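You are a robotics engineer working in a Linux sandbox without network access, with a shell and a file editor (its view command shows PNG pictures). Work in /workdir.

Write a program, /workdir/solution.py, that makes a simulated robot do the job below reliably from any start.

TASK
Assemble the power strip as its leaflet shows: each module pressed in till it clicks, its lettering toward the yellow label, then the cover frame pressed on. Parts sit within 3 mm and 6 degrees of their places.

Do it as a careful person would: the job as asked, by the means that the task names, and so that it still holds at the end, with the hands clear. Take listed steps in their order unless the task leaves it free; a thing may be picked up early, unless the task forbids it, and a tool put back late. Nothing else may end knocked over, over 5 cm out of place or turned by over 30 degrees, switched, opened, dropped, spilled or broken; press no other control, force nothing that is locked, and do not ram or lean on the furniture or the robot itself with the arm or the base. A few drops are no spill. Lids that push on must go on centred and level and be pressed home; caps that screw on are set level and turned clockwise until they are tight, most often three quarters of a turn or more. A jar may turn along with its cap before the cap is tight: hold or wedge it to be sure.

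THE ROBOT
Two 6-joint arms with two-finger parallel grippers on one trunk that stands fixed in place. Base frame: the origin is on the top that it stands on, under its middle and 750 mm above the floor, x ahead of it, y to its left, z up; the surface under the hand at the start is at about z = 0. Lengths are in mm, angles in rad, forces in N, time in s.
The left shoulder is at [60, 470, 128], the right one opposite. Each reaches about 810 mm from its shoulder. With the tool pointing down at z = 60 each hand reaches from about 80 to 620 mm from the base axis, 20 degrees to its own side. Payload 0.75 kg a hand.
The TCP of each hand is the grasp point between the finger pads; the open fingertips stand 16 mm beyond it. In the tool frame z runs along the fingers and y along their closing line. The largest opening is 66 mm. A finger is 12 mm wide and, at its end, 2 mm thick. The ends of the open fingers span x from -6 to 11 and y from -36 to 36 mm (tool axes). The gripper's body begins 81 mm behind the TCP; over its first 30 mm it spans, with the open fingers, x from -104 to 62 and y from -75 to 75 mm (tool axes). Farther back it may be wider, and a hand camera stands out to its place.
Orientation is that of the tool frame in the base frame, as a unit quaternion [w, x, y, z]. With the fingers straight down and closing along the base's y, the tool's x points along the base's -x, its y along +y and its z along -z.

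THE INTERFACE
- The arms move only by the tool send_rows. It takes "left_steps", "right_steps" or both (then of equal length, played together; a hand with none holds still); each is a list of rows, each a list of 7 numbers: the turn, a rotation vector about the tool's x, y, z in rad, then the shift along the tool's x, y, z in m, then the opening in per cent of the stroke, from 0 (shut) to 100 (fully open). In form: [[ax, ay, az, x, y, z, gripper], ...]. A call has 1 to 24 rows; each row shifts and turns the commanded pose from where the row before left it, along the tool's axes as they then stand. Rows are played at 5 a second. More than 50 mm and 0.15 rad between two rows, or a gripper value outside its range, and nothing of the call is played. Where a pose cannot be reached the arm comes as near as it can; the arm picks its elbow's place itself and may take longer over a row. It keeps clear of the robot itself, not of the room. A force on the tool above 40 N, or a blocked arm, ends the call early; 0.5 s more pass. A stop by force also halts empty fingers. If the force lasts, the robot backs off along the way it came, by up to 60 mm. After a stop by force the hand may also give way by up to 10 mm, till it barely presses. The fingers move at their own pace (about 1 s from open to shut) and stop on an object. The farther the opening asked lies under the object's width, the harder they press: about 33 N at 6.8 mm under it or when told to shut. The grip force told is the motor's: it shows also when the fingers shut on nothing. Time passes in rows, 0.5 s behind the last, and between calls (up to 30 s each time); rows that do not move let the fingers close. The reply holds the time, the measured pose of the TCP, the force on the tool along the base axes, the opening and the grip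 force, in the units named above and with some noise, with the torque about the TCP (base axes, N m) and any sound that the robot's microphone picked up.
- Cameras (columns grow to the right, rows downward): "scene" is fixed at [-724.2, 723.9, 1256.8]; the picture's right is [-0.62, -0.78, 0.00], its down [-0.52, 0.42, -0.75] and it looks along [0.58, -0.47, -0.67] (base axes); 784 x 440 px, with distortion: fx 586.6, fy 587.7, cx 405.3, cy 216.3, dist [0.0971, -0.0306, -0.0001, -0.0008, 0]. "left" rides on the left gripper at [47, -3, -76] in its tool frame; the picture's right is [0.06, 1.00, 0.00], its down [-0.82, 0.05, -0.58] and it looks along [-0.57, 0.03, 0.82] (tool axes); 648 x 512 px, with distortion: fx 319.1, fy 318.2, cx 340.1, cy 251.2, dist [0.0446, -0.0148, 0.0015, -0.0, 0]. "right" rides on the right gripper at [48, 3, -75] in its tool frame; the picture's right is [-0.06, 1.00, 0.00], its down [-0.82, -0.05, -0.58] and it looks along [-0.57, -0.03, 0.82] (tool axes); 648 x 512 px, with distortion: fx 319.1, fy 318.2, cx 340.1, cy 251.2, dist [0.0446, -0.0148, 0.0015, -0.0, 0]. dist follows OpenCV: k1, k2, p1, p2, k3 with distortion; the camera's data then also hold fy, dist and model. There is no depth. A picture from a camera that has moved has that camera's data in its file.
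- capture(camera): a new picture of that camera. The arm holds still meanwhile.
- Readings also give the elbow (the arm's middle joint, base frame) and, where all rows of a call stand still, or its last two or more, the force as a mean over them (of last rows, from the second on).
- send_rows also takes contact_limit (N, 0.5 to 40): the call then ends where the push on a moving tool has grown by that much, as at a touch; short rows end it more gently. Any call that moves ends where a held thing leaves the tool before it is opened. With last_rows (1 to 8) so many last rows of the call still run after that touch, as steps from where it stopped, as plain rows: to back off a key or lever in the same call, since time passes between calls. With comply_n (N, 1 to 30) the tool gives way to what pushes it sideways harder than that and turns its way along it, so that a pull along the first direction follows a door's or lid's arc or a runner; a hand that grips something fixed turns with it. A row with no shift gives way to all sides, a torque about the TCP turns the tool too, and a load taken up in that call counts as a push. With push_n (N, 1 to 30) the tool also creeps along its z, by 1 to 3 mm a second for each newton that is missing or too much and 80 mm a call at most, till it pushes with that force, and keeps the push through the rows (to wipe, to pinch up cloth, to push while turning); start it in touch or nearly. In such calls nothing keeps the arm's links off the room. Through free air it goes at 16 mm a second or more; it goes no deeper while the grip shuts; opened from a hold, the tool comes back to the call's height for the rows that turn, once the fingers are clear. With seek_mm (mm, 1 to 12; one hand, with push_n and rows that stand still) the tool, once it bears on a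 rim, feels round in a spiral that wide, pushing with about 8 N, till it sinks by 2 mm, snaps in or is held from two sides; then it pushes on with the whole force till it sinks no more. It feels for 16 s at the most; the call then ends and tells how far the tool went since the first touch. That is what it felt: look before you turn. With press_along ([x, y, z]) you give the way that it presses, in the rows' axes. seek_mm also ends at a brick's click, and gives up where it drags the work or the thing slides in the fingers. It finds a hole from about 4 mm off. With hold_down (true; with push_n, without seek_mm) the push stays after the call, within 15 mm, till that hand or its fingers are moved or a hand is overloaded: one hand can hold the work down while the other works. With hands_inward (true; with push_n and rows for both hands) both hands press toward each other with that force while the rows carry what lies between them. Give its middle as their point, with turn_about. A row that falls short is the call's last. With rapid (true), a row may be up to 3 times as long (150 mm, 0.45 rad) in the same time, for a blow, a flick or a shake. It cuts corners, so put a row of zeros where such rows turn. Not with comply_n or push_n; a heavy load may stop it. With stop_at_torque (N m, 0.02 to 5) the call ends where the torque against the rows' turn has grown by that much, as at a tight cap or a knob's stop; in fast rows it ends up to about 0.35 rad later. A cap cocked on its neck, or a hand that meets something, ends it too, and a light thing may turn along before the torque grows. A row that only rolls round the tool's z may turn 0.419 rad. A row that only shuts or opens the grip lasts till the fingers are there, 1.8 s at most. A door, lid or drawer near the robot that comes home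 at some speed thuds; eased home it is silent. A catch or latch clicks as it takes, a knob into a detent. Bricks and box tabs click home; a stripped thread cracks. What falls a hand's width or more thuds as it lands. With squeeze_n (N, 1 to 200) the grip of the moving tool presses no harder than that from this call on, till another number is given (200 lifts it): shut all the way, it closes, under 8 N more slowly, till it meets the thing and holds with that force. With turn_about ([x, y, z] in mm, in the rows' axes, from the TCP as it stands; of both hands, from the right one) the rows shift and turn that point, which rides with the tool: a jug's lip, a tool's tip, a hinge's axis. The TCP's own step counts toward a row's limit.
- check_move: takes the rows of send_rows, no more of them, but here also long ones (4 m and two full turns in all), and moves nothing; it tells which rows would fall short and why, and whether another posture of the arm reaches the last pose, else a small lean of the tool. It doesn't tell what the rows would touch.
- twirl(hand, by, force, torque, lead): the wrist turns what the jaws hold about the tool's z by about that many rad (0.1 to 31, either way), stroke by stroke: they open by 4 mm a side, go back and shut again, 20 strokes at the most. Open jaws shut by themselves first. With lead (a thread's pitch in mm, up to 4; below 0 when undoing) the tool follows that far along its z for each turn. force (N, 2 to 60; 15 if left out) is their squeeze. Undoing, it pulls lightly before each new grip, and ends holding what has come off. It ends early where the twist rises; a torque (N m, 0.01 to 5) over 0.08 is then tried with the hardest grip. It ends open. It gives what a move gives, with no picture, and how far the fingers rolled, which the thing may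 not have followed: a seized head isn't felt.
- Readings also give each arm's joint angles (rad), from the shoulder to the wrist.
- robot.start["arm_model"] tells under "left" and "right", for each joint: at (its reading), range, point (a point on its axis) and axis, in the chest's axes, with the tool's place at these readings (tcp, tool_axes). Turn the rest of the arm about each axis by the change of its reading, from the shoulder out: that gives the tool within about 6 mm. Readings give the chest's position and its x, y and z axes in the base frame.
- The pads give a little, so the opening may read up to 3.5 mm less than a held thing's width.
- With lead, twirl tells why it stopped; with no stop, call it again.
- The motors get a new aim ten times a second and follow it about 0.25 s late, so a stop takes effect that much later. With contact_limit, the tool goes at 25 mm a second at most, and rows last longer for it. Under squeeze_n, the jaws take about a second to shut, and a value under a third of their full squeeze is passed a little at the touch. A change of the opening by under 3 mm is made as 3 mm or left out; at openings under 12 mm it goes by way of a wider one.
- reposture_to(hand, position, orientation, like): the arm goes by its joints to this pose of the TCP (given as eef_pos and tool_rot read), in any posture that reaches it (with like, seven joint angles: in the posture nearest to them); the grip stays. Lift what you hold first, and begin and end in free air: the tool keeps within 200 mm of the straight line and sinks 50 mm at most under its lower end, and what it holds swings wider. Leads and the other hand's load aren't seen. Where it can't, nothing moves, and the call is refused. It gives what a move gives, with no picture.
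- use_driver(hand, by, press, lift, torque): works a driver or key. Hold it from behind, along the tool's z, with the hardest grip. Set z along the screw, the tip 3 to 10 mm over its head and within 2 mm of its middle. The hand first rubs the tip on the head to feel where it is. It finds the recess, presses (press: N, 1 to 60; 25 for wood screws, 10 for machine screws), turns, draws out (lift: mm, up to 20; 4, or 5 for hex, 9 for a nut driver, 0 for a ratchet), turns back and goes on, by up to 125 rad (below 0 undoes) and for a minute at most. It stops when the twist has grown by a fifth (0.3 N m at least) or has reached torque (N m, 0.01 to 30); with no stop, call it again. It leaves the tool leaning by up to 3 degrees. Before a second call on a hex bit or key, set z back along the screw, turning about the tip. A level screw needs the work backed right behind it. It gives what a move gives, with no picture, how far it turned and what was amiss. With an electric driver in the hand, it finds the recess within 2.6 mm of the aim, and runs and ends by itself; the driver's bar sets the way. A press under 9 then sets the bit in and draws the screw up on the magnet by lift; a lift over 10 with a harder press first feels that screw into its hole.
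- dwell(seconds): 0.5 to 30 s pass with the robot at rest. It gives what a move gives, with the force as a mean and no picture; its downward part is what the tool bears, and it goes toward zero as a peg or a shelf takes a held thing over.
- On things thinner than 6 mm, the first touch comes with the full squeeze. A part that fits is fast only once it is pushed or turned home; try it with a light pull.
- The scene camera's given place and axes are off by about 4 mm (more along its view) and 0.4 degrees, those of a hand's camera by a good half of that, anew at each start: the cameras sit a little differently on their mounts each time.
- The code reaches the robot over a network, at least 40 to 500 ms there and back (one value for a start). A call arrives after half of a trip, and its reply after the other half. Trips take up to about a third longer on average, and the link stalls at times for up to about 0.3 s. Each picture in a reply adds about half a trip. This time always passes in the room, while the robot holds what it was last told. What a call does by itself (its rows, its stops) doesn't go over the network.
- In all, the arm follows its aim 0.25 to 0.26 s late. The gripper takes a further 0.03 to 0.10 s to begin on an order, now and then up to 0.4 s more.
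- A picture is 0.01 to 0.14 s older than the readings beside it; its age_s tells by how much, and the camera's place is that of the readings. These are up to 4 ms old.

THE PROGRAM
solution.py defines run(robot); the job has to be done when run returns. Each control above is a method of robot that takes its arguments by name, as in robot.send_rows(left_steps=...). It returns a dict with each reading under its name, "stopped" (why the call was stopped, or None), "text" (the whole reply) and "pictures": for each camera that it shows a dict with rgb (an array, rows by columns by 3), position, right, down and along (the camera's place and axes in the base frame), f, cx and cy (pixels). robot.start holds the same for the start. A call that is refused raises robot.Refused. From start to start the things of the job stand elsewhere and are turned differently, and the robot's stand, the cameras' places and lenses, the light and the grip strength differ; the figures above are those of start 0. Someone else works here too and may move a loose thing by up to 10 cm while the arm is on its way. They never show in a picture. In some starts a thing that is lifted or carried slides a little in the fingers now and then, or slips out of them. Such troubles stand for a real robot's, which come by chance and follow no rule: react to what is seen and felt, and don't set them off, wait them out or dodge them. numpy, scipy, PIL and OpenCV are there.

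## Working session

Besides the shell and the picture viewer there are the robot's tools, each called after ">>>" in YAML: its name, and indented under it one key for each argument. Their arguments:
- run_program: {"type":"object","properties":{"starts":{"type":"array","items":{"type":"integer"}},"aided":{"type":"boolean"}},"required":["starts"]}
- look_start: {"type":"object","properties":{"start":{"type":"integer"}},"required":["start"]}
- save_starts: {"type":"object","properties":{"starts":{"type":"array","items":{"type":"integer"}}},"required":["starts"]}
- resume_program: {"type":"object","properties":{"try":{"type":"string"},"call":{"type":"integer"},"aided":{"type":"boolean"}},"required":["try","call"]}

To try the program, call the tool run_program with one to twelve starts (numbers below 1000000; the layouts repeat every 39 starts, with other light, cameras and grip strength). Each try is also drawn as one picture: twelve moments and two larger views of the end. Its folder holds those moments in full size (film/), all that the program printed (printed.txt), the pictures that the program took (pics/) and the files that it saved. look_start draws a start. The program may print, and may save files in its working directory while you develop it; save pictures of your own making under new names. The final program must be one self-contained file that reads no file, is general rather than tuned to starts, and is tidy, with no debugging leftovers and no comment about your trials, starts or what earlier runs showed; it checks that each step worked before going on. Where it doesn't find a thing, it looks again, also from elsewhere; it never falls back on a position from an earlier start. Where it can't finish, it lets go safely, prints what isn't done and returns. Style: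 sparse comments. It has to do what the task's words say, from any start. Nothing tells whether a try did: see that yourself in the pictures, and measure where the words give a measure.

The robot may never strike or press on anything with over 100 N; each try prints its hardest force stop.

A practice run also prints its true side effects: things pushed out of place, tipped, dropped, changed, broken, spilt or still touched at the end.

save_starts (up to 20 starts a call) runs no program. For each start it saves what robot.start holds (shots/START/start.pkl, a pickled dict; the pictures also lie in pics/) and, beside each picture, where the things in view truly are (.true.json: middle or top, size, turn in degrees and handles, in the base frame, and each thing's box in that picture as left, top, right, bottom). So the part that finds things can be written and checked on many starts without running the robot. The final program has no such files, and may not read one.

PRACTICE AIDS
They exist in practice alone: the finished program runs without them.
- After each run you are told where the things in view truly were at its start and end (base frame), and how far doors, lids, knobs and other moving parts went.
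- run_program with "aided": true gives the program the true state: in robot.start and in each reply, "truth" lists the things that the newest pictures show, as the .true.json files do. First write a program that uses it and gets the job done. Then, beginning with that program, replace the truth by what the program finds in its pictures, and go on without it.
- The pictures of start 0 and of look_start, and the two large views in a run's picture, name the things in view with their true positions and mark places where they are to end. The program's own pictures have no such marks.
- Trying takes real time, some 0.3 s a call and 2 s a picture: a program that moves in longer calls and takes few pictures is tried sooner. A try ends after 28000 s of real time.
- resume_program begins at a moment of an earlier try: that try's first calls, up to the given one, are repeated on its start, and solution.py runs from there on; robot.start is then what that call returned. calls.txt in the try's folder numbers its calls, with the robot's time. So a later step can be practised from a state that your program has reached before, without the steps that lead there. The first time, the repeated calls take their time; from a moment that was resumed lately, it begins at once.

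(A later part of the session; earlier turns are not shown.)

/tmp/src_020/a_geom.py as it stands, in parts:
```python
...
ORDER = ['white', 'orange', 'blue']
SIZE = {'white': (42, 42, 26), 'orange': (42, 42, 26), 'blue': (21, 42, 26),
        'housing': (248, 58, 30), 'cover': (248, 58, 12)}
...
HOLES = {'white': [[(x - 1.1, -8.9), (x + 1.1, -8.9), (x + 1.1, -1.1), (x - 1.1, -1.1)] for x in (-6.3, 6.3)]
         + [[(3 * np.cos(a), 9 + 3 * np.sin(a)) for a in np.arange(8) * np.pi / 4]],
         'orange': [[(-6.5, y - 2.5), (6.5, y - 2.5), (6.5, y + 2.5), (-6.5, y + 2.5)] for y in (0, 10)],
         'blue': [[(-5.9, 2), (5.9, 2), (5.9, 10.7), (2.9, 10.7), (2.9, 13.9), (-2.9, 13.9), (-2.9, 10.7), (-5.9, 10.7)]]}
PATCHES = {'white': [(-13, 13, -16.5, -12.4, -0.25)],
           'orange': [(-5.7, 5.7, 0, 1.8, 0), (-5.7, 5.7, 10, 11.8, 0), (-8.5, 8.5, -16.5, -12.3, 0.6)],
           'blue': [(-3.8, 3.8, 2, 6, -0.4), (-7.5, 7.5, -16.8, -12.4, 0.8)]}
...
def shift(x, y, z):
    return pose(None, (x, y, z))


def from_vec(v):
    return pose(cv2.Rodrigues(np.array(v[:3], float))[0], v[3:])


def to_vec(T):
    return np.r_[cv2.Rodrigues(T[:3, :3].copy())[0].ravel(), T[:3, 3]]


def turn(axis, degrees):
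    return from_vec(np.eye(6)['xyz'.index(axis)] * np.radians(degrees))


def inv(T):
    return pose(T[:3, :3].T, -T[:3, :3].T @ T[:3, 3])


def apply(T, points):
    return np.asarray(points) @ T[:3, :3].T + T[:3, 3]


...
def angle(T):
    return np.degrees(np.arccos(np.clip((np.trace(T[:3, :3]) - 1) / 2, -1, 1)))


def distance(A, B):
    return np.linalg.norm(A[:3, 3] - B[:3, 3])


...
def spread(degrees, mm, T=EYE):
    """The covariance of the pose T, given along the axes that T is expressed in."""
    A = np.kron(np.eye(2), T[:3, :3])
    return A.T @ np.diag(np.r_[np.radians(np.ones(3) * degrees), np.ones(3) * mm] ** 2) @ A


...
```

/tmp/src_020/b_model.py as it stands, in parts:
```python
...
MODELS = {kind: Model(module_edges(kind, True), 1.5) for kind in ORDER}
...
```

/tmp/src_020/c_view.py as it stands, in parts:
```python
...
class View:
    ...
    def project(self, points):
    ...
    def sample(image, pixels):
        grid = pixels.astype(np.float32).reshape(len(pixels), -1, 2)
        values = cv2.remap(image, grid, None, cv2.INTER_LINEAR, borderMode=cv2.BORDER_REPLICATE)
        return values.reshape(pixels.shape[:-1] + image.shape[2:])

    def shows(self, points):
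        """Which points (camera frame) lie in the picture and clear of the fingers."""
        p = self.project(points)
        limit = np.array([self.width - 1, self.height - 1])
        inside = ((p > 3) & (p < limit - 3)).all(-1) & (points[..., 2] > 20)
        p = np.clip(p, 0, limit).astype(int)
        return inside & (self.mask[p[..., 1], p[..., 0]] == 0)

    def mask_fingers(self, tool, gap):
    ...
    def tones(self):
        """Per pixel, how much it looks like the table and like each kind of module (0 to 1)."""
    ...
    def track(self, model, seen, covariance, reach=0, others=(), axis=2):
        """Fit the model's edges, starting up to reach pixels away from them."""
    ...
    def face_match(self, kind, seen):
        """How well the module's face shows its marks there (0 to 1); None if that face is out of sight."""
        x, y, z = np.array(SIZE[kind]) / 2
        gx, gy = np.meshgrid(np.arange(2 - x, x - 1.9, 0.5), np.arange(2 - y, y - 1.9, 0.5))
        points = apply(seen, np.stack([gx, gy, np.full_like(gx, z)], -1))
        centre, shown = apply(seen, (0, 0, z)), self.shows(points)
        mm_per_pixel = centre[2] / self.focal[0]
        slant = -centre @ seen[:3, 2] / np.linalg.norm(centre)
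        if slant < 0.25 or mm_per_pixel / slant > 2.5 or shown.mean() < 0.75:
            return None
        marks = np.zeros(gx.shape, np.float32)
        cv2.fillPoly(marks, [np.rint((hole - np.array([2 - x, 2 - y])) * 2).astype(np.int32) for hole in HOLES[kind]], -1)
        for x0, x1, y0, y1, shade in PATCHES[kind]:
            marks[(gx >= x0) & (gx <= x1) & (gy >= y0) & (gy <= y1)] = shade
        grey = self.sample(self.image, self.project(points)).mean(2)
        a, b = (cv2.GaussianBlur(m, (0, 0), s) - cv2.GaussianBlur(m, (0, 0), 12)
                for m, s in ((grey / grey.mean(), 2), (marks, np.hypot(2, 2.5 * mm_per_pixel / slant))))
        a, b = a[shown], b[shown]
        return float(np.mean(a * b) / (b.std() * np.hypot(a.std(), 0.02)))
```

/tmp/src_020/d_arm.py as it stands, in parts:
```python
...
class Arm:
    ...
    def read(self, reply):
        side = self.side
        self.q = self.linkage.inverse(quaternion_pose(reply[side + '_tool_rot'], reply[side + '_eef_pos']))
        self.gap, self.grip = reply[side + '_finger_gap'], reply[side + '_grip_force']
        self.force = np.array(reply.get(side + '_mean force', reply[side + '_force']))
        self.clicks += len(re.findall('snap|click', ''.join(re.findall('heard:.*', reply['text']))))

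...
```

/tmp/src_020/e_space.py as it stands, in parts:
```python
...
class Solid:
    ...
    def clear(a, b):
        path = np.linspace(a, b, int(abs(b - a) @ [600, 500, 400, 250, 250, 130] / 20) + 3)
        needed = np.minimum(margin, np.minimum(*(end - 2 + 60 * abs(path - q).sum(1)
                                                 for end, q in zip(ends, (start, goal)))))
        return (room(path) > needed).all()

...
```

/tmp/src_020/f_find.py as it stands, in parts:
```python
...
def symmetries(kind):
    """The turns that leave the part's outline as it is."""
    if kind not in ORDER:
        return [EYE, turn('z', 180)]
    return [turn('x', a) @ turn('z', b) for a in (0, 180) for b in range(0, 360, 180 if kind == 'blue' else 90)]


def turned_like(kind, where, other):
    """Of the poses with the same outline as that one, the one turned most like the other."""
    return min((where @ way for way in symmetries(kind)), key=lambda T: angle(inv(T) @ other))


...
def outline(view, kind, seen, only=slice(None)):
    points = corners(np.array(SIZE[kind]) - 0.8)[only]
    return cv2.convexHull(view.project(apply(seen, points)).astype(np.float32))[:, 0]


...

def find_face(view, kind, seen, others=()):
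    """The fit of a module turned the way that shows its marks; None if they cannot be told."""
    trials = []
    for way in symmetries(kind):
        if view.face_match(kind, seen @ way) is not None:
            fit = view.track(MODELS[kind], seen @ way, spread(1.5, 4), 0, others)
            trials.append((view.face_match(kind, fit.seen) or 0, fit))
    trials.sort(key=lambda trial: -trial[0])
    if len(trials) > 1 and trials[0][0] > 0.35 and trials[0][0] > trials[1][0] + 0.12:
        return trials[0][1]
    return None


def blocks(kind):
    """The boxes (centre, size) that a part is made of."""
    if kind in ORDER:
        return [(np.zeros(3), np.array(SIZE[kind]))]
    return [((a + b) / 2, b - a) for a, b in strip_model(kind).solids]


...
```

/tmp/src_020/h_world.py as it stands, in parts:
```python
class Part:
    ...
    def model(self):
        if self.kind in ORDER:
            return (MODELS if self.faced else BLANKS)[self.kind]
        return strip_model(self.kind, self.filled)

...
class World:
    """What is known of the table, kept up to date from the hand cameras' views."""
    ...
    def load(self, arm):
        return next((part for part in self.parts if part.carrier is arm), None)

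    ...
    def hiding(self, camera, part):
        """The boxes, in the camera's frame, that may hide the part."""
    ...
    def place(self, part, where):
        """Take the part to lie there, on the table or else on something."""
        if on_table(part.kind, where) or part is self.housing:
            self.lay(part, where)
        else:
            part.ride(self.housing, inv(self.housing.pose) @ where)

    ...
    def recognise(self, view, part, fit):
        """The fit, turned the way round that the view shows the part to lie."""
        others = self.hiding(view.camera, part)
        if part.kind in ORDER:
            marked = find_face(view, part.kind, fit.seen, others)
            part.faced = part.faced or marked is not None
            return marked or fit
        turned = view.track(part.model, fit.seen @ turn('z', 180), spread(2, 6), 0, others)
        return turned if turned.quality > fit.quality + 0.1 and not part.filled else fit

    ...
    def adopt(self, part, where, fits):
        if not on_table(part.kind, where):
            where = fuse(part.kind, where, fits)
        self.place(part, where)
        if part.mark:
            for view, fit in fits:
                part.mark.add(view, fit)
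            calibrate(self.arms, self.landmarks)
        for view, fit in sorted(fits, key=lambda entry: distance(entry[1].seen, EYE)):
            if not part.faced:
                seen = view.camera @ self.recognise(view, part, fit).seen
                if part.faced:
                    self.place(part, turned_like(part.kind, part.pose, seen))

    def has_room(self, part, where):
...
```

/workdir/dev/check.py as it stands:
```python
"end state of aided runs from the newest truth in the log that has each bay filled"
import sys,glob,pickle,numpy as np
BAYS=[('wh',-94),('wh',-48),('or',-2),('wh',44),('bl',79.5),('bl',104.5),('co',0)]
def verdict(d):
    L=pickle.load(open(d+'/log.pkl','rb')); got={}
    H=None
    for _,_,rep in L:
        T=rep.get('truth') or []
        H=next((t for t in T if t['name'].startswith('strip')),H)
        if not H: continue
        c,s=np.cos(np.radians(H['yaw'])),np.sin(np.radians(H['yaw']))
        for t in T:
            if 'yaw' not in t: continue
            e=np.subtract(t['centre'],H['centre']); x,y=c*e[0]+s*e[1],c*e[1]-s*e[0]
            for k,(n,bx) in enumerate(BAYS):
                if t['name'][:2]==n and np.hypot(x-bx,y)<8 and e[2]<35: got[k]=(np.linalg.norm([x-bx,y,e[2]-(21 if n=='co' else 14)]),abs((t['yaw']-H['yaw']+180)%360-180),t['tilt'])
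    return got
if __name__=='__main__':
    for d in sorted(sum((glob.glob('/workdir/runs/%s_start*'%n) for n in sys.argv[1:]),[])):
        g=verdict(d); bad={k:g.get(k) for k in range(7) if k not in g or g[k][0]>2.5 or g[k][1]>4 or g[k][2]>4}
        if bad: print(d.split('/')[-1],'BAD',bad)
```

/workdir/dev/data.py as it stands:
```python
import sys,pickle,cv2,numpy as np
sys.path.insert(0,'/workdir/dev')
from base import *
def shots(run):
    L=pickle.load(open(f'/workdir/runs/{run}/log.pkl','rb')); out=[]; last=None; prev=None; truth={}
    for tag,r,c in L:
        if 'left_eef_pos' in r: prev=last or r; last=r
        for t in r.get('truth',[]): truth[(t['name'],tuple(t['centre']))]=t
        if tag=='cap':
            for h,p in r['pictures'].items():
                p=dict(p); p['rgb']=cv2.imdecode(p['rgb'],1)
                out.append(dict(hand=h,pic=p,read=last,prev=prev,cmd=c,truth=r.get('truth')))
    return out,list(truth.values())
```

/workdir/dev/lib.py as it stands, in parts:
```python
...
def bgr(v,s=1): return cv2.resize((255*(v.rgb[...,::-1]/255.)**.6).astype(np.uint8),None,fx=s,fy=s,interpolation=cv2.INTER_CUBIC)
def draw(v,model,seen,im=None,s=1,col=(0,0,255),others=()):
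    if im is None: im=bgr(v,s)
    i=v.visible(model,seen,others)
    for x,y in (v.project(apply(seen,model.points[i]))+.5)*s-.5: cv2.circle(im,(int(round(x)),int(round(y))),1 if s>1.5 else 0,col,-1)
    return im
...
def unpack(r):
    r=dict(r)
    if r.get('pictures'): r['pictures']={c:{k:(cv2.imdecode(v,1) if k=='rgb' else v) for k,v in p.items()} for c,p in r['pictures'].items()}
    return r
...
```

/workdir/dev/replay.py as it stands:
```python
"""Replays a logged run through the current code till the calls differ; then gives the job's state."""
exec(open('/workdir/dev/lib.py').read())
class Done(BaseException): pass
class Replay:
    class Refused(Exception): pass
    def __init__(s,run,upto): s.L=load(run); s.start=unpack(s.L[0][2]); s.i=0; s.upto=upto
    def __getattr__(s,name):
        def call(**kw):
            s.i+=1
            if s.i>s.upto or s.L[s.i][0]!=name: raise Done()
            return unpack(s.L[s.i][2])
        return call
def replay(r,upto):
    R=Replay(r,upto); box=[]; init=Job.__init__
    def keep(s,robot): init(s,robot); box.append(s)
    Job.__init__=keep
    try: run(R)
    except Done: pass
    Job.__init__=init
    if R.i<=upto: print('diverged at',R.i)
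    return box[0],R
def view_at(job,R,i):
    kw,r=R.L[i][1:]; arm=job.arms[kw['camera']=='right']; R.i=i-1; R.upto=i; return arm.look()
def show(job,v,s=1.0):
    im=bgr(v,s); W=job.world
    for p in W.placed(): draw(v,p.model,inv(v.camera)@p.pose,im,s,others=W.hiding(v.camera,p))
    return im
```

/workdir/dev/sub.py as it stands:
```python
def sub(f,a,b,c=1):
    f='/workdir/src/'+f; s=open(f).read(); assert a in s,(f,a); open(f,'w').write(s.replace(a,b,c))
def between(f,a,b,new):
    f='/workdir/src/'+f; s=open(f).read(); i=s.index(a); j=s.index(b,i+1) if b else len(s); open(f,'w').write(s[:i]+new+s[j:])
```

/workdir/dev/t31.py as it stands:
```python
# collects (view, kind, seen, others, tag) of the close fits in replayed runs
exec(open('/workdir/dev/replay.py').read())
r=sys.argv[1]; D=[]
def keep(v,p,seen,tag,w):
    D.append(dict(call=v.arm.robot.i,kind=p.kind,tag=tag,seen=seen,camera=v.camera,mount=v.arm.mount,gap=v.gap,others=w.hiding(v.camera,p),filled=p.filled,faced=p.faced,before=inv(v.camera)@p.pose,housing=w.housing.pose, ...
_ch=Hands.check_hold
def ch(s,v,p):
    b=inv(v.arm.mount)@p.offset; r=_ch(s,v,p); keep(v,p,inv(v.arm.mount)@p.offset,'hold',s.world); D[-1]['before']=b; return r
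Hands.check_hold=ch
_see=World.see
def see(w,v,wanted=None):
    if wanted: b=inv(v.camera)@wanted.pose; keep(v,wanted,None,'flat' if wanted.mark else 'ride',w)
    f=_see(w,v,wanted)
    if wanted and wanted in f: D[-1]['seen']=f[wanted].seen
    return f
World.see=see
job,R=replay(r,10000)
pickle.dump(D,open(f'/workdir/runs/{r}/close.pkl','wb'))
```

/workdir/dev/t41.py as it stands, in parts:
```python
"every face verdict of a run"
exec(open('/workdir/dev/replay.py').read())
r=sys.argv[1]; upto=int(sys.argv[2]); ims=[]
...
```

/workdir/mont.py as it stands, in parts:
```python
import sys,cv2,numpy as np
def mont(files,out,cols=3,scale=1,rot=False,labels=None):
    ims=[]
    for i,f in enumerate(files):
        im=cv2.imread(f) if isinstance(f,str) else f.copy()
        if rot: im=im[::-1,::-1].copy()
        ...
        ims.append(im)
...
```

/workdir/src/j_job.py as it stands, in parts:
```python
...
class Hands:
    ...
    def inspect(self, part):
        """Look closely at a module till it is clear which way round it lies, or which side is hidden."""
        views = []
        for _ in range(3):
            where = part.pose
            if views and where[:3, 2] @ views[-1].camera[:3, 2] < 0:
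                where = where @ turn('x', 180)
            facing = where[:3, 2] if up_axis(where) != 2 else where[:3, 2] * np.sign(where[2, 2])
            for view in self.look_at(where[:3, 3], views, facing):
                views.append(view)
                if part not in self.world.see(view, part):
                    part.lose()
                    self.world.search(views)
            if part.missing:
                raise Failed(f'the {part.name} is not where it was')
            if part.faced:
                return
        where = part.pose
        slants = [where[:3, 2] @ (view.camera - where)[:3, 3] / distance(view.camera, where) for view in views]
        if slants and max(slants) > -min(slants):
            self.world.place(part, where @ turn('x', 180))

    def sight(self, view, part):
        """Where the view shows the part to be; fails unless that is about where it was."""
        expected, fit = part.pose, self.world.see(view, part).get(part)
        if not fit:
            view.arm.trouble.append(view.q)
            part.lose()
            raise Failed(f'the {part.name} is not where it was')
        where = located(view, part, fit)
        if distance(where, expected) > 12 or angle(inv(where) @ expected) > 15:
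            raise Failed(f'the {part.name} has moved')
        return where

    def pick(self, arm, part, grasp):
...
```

View /workdir/v/a.png

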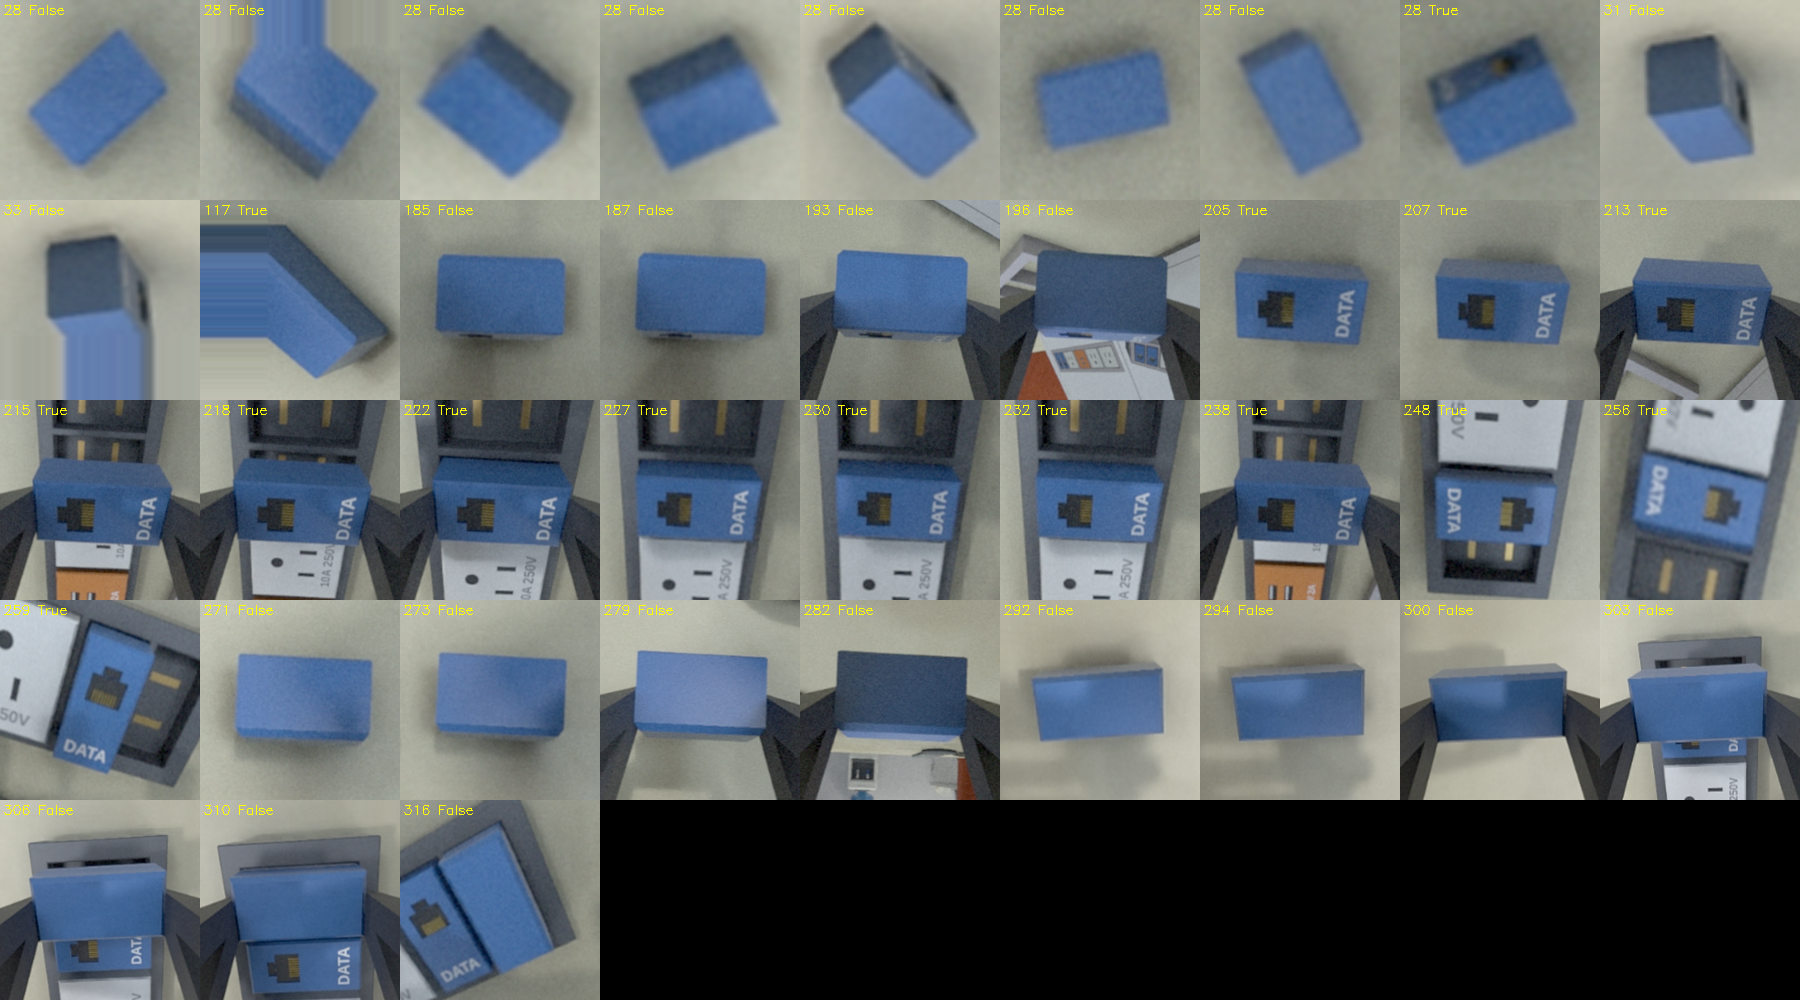

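```bash
cd /workdir && cat > dev/t42.py <<'E'
"dump every find_face and wanted confirm of a run, for offline tuning"
exec(open('/workdir/dev/replay.py').read())
F=[];C=[]
def ff(view,kind,seen,others=()):
    trials=[]
    for way in symmetries(kind):
        if view.face_match(kind,seen@way) is not None:
            fit=view.track(MODELS[kind],seen@way,spread(1.5,4),0,others); trials.append((view.face_match(kind,fit.seen) or 0,fit))
    trials.sort(key=lambda t:-t[0])
    if trials:
        s=trials[0][1].seen; c=apply(s,(0,0,13)); slant=-c@s[:3,2]/np.linalg.norm(c)
        F.append(dict(call=view.arm.robot.i,kind=kind,scores=[t[0] for t in trials],res=c[2]/320/slant,slant=slant,seen=s,q=trials[0][1].quality,mount=view.arm.mount,gap=view.gap))
    if len(trials) > 1 and trials[0][0] > 0.35 and trials[0][0] > trials[1][0] + 0.12: return trials[0][1]
find_face=ff
_c=World.confirm
def conf(w,view,part,where,reach=6):
    f=_c(w,view,part,where,reach)
    if reach>6: C.append(dict(call=view.arm.robot.i,kind=part.kind,faced=part.faced,filled=part.filled,where=where,camera=view.camera,others=w.hiding(view.camera,part),mount=view.arm.mount,gap=view.gap,fit=f and (f.seen,f.quality,f.count),housing=w.housing.pose,riding=part.carrier is w.housing))
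    return f
World.confirm=conf
for r in sys.argv[1:]:
    F.clear(); C.clear(); replay(r,len(load(r))-1); pickle.dump((F,C),open(f'/workdir/runs/{r}/faces.pkl','wb'))
E
export OMP_NUM_THREADS=1; (python dev/t42.py 020_start2{4,5,6,7,8,9} & python dev/t42.py 020_start3{0,1,2,3,4,5}; wait) 2>&1 | tail
```

```text
The power strip is assembled.
diverged at 376
The power strip is assembled.
diverged at 415
The power strip is assembled.
diverged at 357
The power strip is assembled.
diverged at 340
The power strip is assembled.
diverged at 348
```

```bash
cd /workdir && cat > dev/t43.py <<'E'
exec(open('/workdir/dev/lib.py').read())
F=[dict(f,run=p.split('/')[-2]) for p in glob.glob('/workdir/runs/020*/faces.pkl') for f in pickle.load(open(p,'rb'))[0]]
for k in ORDER:
    for lo,hi in ((0,.7),(.7,1.3),(1.3,1.9),(1.9,3)):
        s=np.array([f['scores'][0] for f in F if f['kind']==k and lo<=f['res']<hi]); print(k,lo,hi,np.histogram(s,np.r_[-1,np.arange(.1,1.01,.1)])[0])
mid=[f for f in F if .3<f['scores'][0]<.62]; print(len(mid)); ims=[]
for f in mid[:40]:
    v=View(list(unpack(load(f['run'])[f['call']][2])['pictures'].values())[0]) if load(f['run'])[f['call']][0]=='capture' else None
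    if f['call']<30 or v is None: print(f['run'],f['call'],f['kind'],np.round(f['scores'],2),'res %.1f'%f['res']); continue
    c=v.project(f['seen'][:3,3]); h=int(36*320/f['seen'][2,3]); im=cv2.getRectSubPix(bgr(v),(2*h,2*h),tuple(map(float,c)))
    ims.append(('%s#%d %s'%(f['run'][9:],f['call'],' '.join('%.2f'%x for x in f['scores'][:2])),cv2.resize(im,(200,200),interpolation=cv2.INTER_CUBIC)))
mont([m for _,m in ims],'/workdir/v/a.png',6,1,labels=[i for i,_ in ims])
E
python dev/t43.py
```

```text
white 0 0.7 [  0   0   0   0   0   0   1  31 156  72]
white 0.7 1.3 [ 0  0  0  0  0  0  0  0 17 20]
white 1.3 1.9 [0 0 0 0 0 0 0 0 0 0]
white 1.9 3 [0 0 0 0 0 0 0 0 0 0]
orange 0 0.7 [ 0  0  0  2  9 12 39 39  1  0]
orange 0.7 1.3 [0 0 0 0 0 2 8 5 0 0]
orange 1.3 1.9 [0 0 0 0 0 0 0 0 0 0]
orange 1.9 3 [0 0 0 0 0 0 0 0 0 0]
blue 0 0.7 [  6   1   0   0   0   0   4  13  65 114]
blue 0.7 1.3 [11  0  0  1  0  0  0  0 11  4]
blue 1.3 1.9 [3 5 0 0 0 0 0 1 2 2]
blue 1.9 3 [0 2 3 0 0 0 2 3 6 0]
33
020_start33 28 orange [ 0.56  0.04  0.03 -0.03] res 1.0
020_start34 28 orange [0.6  0.12 0.1  0.06] res 1.1
020_start32 28 orange [0.61 0.06 0.04 0.02] res 1.0
020_start30 28 orange [ 0.55  0.07  0.07 -0.01] res 1.0
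```

View /workdir/v/a.png

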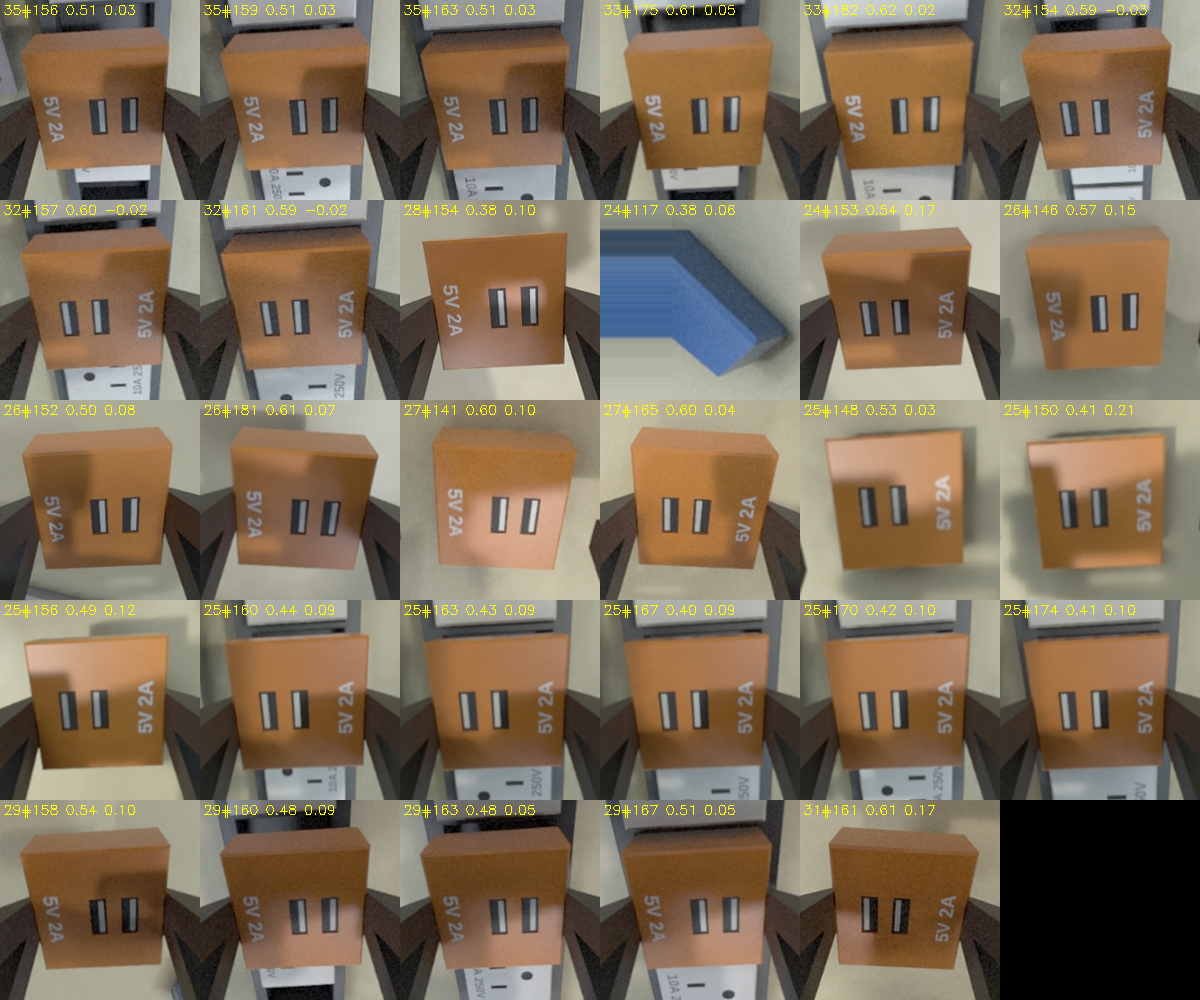

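```bash
cd /workdir && cat > dev/t44.py <<'E'
exec(open('/workdir/dev/lib.py').read())
D=[]
for p in sorted(glob.glob('/workdir/runs/020*/faces.pkl')):
    r=p.split('/')[-2]; L=load(r)
    for f in pickle.load(open(p,'rb'))[0]:
        if f['kind']=='orange' and f['call']>30 and L[f['call']][0]=='capture' and f['res']<.7:
            v=View(list(unpack(L[f['call']][2])['pictures'].values())[0]); v.mask_fingers(inv(f['mount']),f['gap']); D.append((v,f))
def match(self,kind,seen,mix,patches,hp=12):
        x, y, z = np.array(SIZE[kind]) / 2
        gx, gy = np.meshgrid(np.arange(2 - x, x - 1.9, 0.5), np.arange(2 - y, y - 1.9, 0.5))
        points = apply(seen, np.stack([gx, gy, np.full_like(gx, z)], -1))
        centre, shown = apply(seen, (0, 0, z)), self.shows(points)
        mm_per_pixel = centre[2] / self.focal[0]
        slant = -centre @ seen[:3, 2] / np.linalg.norm(centre)
        marks = np.zeros(gx.shape, np.float32)
        cv2.fillPoly(marks, [np.rint((hole - np.array([2 - x, 2 - y])) * 2).astype(np.int32) for hole in HOLES[kind]], -1)
        for x0, x1, y0, y1, shade in patches:
            marks[(gx >= x0) & (gx <= x1) & (gy >= y0) & (gy <= y1)] = shade
        s=self.sample(self.image, self.project(points)); grey = s@np.float32(mix)/s.mean()
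        a, b = (cv2.GaussianBlur(m, (0, 0), s) - cv2.GaussianBlur(m, (0, 0), hp)
                for m, s in ((grey, 2), (marks, np.hypot(2, 2.5 * mm_per_pixel / slant))))
        a, b = a[shown], b[shown]
        return float(np.mean(a * b) / (b.std() * np.hypot(a.std(), 0.02)))
for mix,patches in (((1/3,1/3,1/3),PATCHES['orange']),((1,0,-1),[(-8.5,8.5,-16.5,-12.3,-.4)]),((1,0,-.7),[(-8.5,8.5,-16.5,-12.3,-.3)]),((1,0,-.5),[(-8.5,8.5,-16.5,-12.3,-.2)])):
  for hp in (12,8):
    S=np.array([[match(v,'orange',f['seen']@w,mix,patches,hp) for w in symmetries('orange')[:4]] for v,f in D])
    print(mix,hp,np.percentile(S[:,0],[0,5,50,100]),'wrong',S[:,1:].max())
E
python dev/t44.py
```

```text
(0.3333333333333333, 0.3333333333333333, 0.3333333333333333) 12 [-0.09  0.42  0.67  0.81] wrong 0.26947376132011414
(0.3333333333333333, 0.3333333333333333, 0.3333333333333333) 8 [-0.04  0.55  0.7   0.8 ] wrong 0.18428611755371094
(1, 0, -1) 12 [-0.07  0.87  0.93  0.96] wrong 0.3355450928211212
(1, 0, -1) 8 [-0.03  0.87  0.92  0.95] wrong 0.32141125202178955
(1, 0, -0.7) 12 [-0.1   0.86  0.93  0.96] wrong 0.3465816080570221
(1, 0, -0.7) 8 [-0.04  0.86  0.92  0.95] wrong 0.36512282490730286
(1, 0, -0.5) 12 [-0.11  0.81  0.91  0.95] wrong 0.36198359727859497
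(1, 0, -0.5) 8 [-0.04  0.82  0.89  0.94] wrong 0.38978540897369385
```

```bash
cd /workdir && cat > dev/t45.py <<'E'
exec(open('/workdir/dev/lib.py').read())
def data(pick,runs='020*'):
    D=[]
    for p in sorted(glob.glob(f'/workdir/runs/{runs}/faces.pkl')):
        r=p.split('/')[-2]; L=load(r)
        for f in pickle.load(open(p,'rb'))[1]:
            if pick(f) and L[f['call']][0]=='capture':
                rep=unpack(L[f['call']][2]); v=View(list(rep['pictures'].values())[0]); v.mask_fingers(inv(f['mount']),f['gap']); f['run']=r; v.truth=rep['truth']; D.append((v,f))
    return D
if __name__=='__main__':
  ims=[]
  for v,f in data(lambda f:f['riding'] and f['call'] in(227,232,248),'020_start24'):
    m=MODELS[f['kind']]; e=inv(f['camera'])@f['where']; im=bgr(v,3); draw(v,m,e,im,3,(0,0,255),f['others']); draw(v,m,f['fit'][0],im,3,(0,255,0),f['others'])
    c=(v.project(e[:3,3])*3).astype(int); ims.append(im[max(c[1]-200,0):c[1]+200,c[0]-250:c[0]+250])
    for r in (0,6,20):
      for z in (-4,0,4):
        x=v.track(m,e@shift(0,0,z),spread(4,4),r,f['others']); print(f['call'],r,z,round(x.quality,2),x.count,(to_vec(inv(e)@x.seen)*[57,57,57,1,1,1]).round(1))
  mont(ims,'/workdir/v/a.png',3,1)
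E
python dev/t45.py
```

```text
227 0 -4 0.75 126 [ 0.8  0.5  0.3 -0.1 -0.4  1.9]
227 0 0 0.72 154 [ 1.2 -1.4  0.2  0.1 -0.4  1.9]
227 0 4 0.61 154 [-1.9 -0.8 -1.  -0.5 -0.9  2. ]
227 6 -4 0.73 154 [ 0.6 -1.6  0.4  0.  -0.5  1.7]
227 6 0 0.72 154 [ 1.2 -1.4  0.2  0.1 -0.4  1.9]
227 6 4 0.73 154 [ 1.2 -1.4  0.2  0.1 -0.4  1.9]
227 20 -4 0.72 154 [ 1.1 -1.5  0.2  0.1 -0.4  1.8]
227 20 0 0.73 154 [-0.8 -0.   0.4  1.7 -1.6  8.8]
227 20 4 0.73 154 [ 1.2 -1.4  0.2  0.1 -0.3  1.9]
232 0 -4 0.71 154 [ 0.7  0.  -0.3 -0.5  0.3 -2.7]
232 0 0 0.72 154 [ 0.7  0.  -0.3 -0.5  0.4 -2.6]
232 0 4 0.35 154 [ 2.2 -1.7 -0.6  0.3 -0.1  2.5]
232 6 -4 0.63 154 [ 2.3 -1.7 -0.4 -2.   1.5 -8.1]
232 6 0 0.72 154 [ 0.7  0.  -0.3 -0.5  0.4 -2.6]
232 6 4 0.71 154 [ 0.8  0.  -0.3 -0.5  0.4 -2.6]
232 20 -4 0.6 154 [ 2.1 -1.7 -0.5 -2.   1.4 -8. ]
232 20 0 0.61 154 [ 3.  -1.6 -0.5 -1.9  1.6 -7.8]
232 20 4 0.6 154 [ 1.6 -2.4 -1.  -2.1  1.4 -7.4]
248 0 -4 0.44 146 [-4.4 -1.5 -0.   0.6 -0.3 -5.8]
248 0 0 0.41 154 [-5.1  2.9 -1.2  1.3 -0.4 -5.1]
248 0 4 0.33 154 [ 0.1 -0.9 -0.1 -0.5  0.1  7.9]
248 6 -4 0.8 127 [-0.  -2.3 -0.  -1.2  0.4 -6.6]
248 6 0 0.84 127 [-0.1 -2.6 -0.3 -1.2  0.4 -6.5]
248 6 4 0.48 154 [-6.6 -0.1 -0.1 -0.4  0.8  7.1]
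248 20 -4 0.62 103 [ 0.1 -2.7 -0.2 -5.5 -2.   5.3]
248 20 0 0.56 126 [ 1.9  4.3  0.6 -6.4  2.2  4.9]
248 20 4 0.59 128 [ 0.7  0.1  0.3 -4.4 -2.6  1. ]
```

View /workdir/v/a.png

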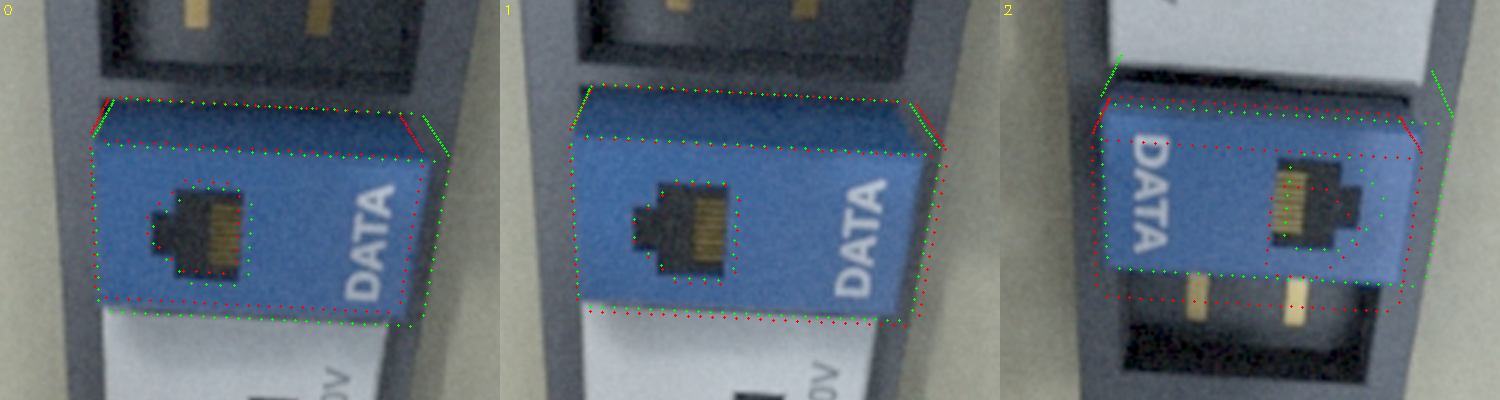

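```bash
cd /workdir && cat > /tmp/e7.py <<'E'
exec(open('/workdir/dev/sub.py').read())
sub('a_geom.py',"""'orange': [(-5.7, 5.7, 0, 1.8, 0), (-5.7, 5.7, 10, 11.8, 0), (-8.5, 8.5, -16.5, -12.3, 0.6)],""","""'orange': [(-8.5, 8.5, -16.5, -12.3, -0.4)],""")
sub('c_view.py','''        grey = self.sample(self.image, self.project(points)).mean(2)
''','''        colour = self.sample(self.image, self.project(points))
        grey = colour[..., 0] - colour[..., 2] if kind == 'orange' else colour.mean(2)
''')
sub('c_view.py','(grey / grey.mean(), 2)','(grey / colour.mean(), 2)')
between('f_find.py','def find_face','def blocks','''def find_face(view, kind, seen, others=()):
    """How well the module shows its marks, and its fit turned that way; (0, None) if no face is in sight."""
    fits = [view.track(MODELS[kind], seen @ way, spread(1.5, 4), 0, others) for way in symmetries(kind)
            if view.face_match(kind, seen @ way) is not None]
    return max([(0, None)] + [(view.face_match(kind, fit.seen) or 0, fit) for fit in fits], key=lambda trial: trial[0])


''')
sub('h_world.py','''            marked = find_face(view, part.kind, fit.seen, others)
            part.faced = part.faced or marked is not None
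            return marked or fit
''','''            score, marked = find_face(view, part.kind, fit.seen, others)
            if score > 0.55:
                part.faced = True
                return marked
            if score < 0.35 and view.face_match(part.kind, fit.seen) is not None:
                # The side taken for the face is blank.
                part.faced = False
                return view.track(part.model, fit.seen @ turn('x', 180), spread(1.5, 4), 0, others)
            return fit
''')
sub('h_world.py','''                seen = view.camera @ self.recognise(view, part, fit).seen
                if part.faced:
                    self.place(part, turned_like(part.kind, part.pose, seen))
''','''                turned = turned_like(part.kind, part.pose, view.camera @ self.recognise(view, part, fit).seen)
                if part.faced and angle(inv(turned) @ part.pose) > 15:
                    self.place(part, turned)
''')
between('j_job.py','''        where = part.pose
        slants = ''','''
    def sight''','')
E
python /tmp/e7.py && cat > dev/t46.py <<'E'
"convergence of module fits from perturbed starts"
__name__='x'; exec(open('/workdir/dev/t45.py').read())
D=data(lambda f:f['kind'] in ORDER and f['fit'] and f['faced'] and (f['riding'] or f['call']%4==0))
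def trial(D,label):
    rng=np.random.default_rng(0); out={}
    for v,f in D:
        m=MODELS[f['kind']]; ref=max((v.track(m,s,spread(4,4),0,f['others']) for s in (f['fit'][0],inv(f['camera'])@f['where'])),key=lambda x:x.quality)
        for _ in range(4):
            e=ref.seen@from_vec(rng.normal(size=6)*[.03,.03,.03,2,2,2])
            fits=[v.track(m,e,spread(4,4),r,f['others']) for r in (0,20)]
            b=max(fits,key=lambda x:x.merit); c=max(fits,key=lambda x:x.merit*(1-.01*distance(x.seen,e)))
            out.setdefault((f['kind'],f['riding']),[]).append((distance(b.seen,ref.seen)>3,distance(c.seen,ref.seen)>3,ref.quality))
    print(label,{k[0][0]+'r'*k[1]:(len(x),*np.mean(x,0).round(3).tolist()) for k,x in sorted(out.items())})
trial(D,'plain')
_p=View.profiles
def prof(self,model,seen,index,reach):
    at,normal,offsets,strength,density=_p(self,model,seen,index,reach)
    kind=next(k for k in ORDER if MODELS[k] is model)
    if kind!='white':
        inward=np.sign(((self.project(seen[:3,3])-at)*normal).sum(1))
        tone=self.sample(self.tones[kind],at[:,None]+(offsets+IN*inward[:,None])[...,None]*normal[:,None])
        strength=strength*np.where(model.outline[index,None],LOW+(1-LOW)*np.minimum(2*tone,1),1)
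    return at,normal,offsets,strength,density
View.profiles=prof
for IN,LOW in ((2,.2),(2,0)): trial([d for d in D if d[1]['kind']!='white'],f'tone {IN} {LOW}')
E
OMP_NUM_THREADS=1 python dev/t46.py
```

```text
plain {'b': (104, 0.01, 0.01, 0.842), 'br': (112, 0.152, 0.143, 0.769), 'o': (32, 0.0, 0.0, 0.862), 'or': (56, 0.018, 0.018, 0.822), 'w': (44, 0.0, 0.0, 0.789), 'wr': (144, 0.0, 0.0, 0.917)}
tone 2 0.2 {'b': (104, 0.058, 0.058, 0.752), 'br': (112, 0.125, 0.125, 0.763), 'o': (32, 0.0, 0.0, 0.859), 'or': (56, 0.0, 0.0, 0.8)}
tone 2 0 {'b': (104, 0.048, 0.038, 0.69), 'br': (112, 0.125, 0.125, 0.756), 'o': (32, 0.0, 0.0, 0.859), 'or': (56, 0.0, 0.0, 0.77)}
```

```bash
cd /workdir && cat > dev/t46.py <<'E'
"convergence of module fits from perturbed starts"
__name__='x'; exec(open('/workdir/dev/t45.py').read())
D=data(lambda f:f['kind']=='blue' and f['fit'] and f['faced'] and f['riding'])
rng=np.random.default_rng(0); out={}; ims=[]
for v,f in D:
    k=f['kind']; m=MODELS[k]; fm=lambda x:(v.face_match(k,x.seen) or 0)
    allf=[v.track(m,s@from_vec(rng.normal(size=6)*[.02,.02,.02,1,1,3]),spread(4,4),r,f['others']) for s in (f['fit'][0],inv(f['camera'])@f['where']) for r in (0,6) for _ in range(6)]
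    ref=max(allf,key=lambda x:x.quality+fm(x))
    print(f['run'][9:],f['call'],'q %.2f face %.2f'%(ref.quality,fm(ref)),'z %.1f'%((inv(f['housing'])@f['camera']@ref.seen)[2,3]-14),'pred off',(to_vec(inv(ref.seen)@inv(f['camera'])@f['where'])*[57,57,57,1,1,1]).round(1))
    for _ in range(6):
        e=ref.seen@from_vec(rng.normal(size=6)*[.025,.025,.02,1.5,1.5,2])
        F={(r,z):v.track(m,e@shift(0,0,z),spread(4,4),r,f['others']) for r in (0,6,20) for z in (0,-4,4)}
        for name,keys in (('0,20',[(0,0),(20,0)]),('0,6,20',[(0,0),(6,0),(20,0)]),('0,6',[(0,0),(6,0)]),('all',list(F))):
            for kn,key in (('merit',lambda x:x.merit),('qual',lambda x:x.quality),('face',lambda x:x.quality+fm(x)),('near',lambda x:x.merit*(1-.01*distance(x.seen,e)))):
                out.setdefault((name,kn),[]).append(distance(max((F[q] for q in keys),key=key).seen,ref.seen)>3)
for k,x in out.items(): print(k,np.mean(x).round(3))
E
OMP_NUM_THREADS=1 python dev/t46.py
```

```text
24 227 q 0.77 face 0.94 z 10.2 pred off [ 0.3 -1.5 -0.7  0.5  0.6 -1.7]
24 230 q 0.79 face 0.93 z 11.2 pred off [-2.7  0.6  0.5  1.4 -1.2  6.2]
24 232 q 0.72 face 0.87 z 15.7 pred off [-0.4 -0.   0.2  0.6 -0.3  2.7]
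24 248 q 0.85 face 0.92 z 9.2 pred off [-0.2  2.6  0.2  1.5 -0.4  6.5]
24 259 q 0.93 face 0.93 z 10.1 pred off [ 0.3  0.2  0.1 -0.9 -0.4  1.9]
24 316 q 0.78 face 0.00 z 7.8 pred off [ 2.3  0.7 -0.4  0.2 -0.3  0.6]
25 220 q 0.74 face 0.95 z 8.5 pred off [ 0.2  0.2  0.4 -2.2 -1.5  0. ]
25 287 q 0.86 face 0.93 z 10.5 pred off [ 2.3 -0.1  0.1 -0.6  0.4 -2. ]
26 252 q 0.76 face 0.88 z 9.5 pred off [-0.1  0.6  0.   0.3 -0.6 -1. ]
26 325 q 0.95 face 0.95 z 9.0 pred off [ 1.5  0.   0.1 -0.1 -0.5 -0.5]
27 237 q 0.82 face 0.90 z 9.7 pred off [ 0.3  3.1  0.3 -0.2 -0.5 -1.1]
27 273 q 0.78 face 0.94 z 10.2 pred off [ 0.8  1.9  0.4 -0.3 -0.4 -1.7]
28 236 q 0.79 face 0.90 z 9.8 pred off [-0.3 -2.  -0.1  0.5  0.4 -1.3]
28 292 q 0.83 face 0.90 z 9.8 pred off [ 1.1  1.1 -0.4 -0.2  0.7 -1.3]
29 244 q 0.73 face 0.94 z 9.2 pred off [ 0.2  0.6 -0.1 -0.1 -0.  -0.7]
29 302 q 0.84 face 0.93 z 10.4 pred off [-0.  -1.5  0.1 -0.6  0.5 -1.9]
30 232 q 0.70 face 0.90 z 7.9 pred off [-0.7  1.9  0.2  0.6 -0.9  0.6]
30 267 q 0.83 face 0.94 z 10.4 pred off [ 2.4 -0.5  0.1 -0.8  1.5 -1.8]
31 245 q 0.76 face 0.94 z 9.7 pred off [-0.1  0.6 -0.3 -0.2 -0.1 -1.2]
31 323 q 0.84 face 0.94 z 10.1 pred off [ 0.4 -1.3 -0.2  0.   0.  -1.6]
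32 226 q 0.71 face 0.91 z 8.2 pred off [-0.7  2.9 -0.1  0.4 -0.8  0.2]
32 281 q 0.79 face 0.90 z 7.7 pred off [-0.4  2.4 -0.1  0.5 -0.1  0.8]
33 247 q 0.76 face 0.85 z 10.6 pred off [-1.1  0.8  0.   0.  -0.5 -2.1]
33 305 q 0.84 face 0.87 z 9.6 pred off [-1.2  4.3  0.3 -0.8 -0.1 -1.1]
34 231 q 0.93 face 0.94 z 9.5 pred off [ 0.1  2.6  0.4 -1.4 -0.3 -0.9]
34 287 q 0.87 face 0.91 z 9.7 pred off [-0.   3.5 -0.1 -0.9  0.3 -1.1]
35 232 q 0.73 face 0.93 z 10.2 pred off [ 0.6  2.8  0.2  0.   0.7 -1.7]
35 288 q 0.93 face 0.92 z 8.4 pred off [ 0.8 -0.2  0.2 -0.5  0.1  0.1]
('0,20', 'merit') 0.077
('0,20', 'qual') 0.089
('0,20', 'face') 0.071
('0,20', 'near') 0.071
('0,6,20', 'merit') 0.071
('0,6,20', 'qual') 0.071
('0,6,20', 'face') 0.054
('0,6,20', 'near') 0.065
('0,6', 'merit') 0.083
('0,6', 'qual') 0.083
('0,6', 'face') 0.089
('0,6', 'near') 0.083
('all', 'merit') 0.012
('all', 'qual') 0.012
('all', 'face') 0.006
('all', 'near') 0.012
```

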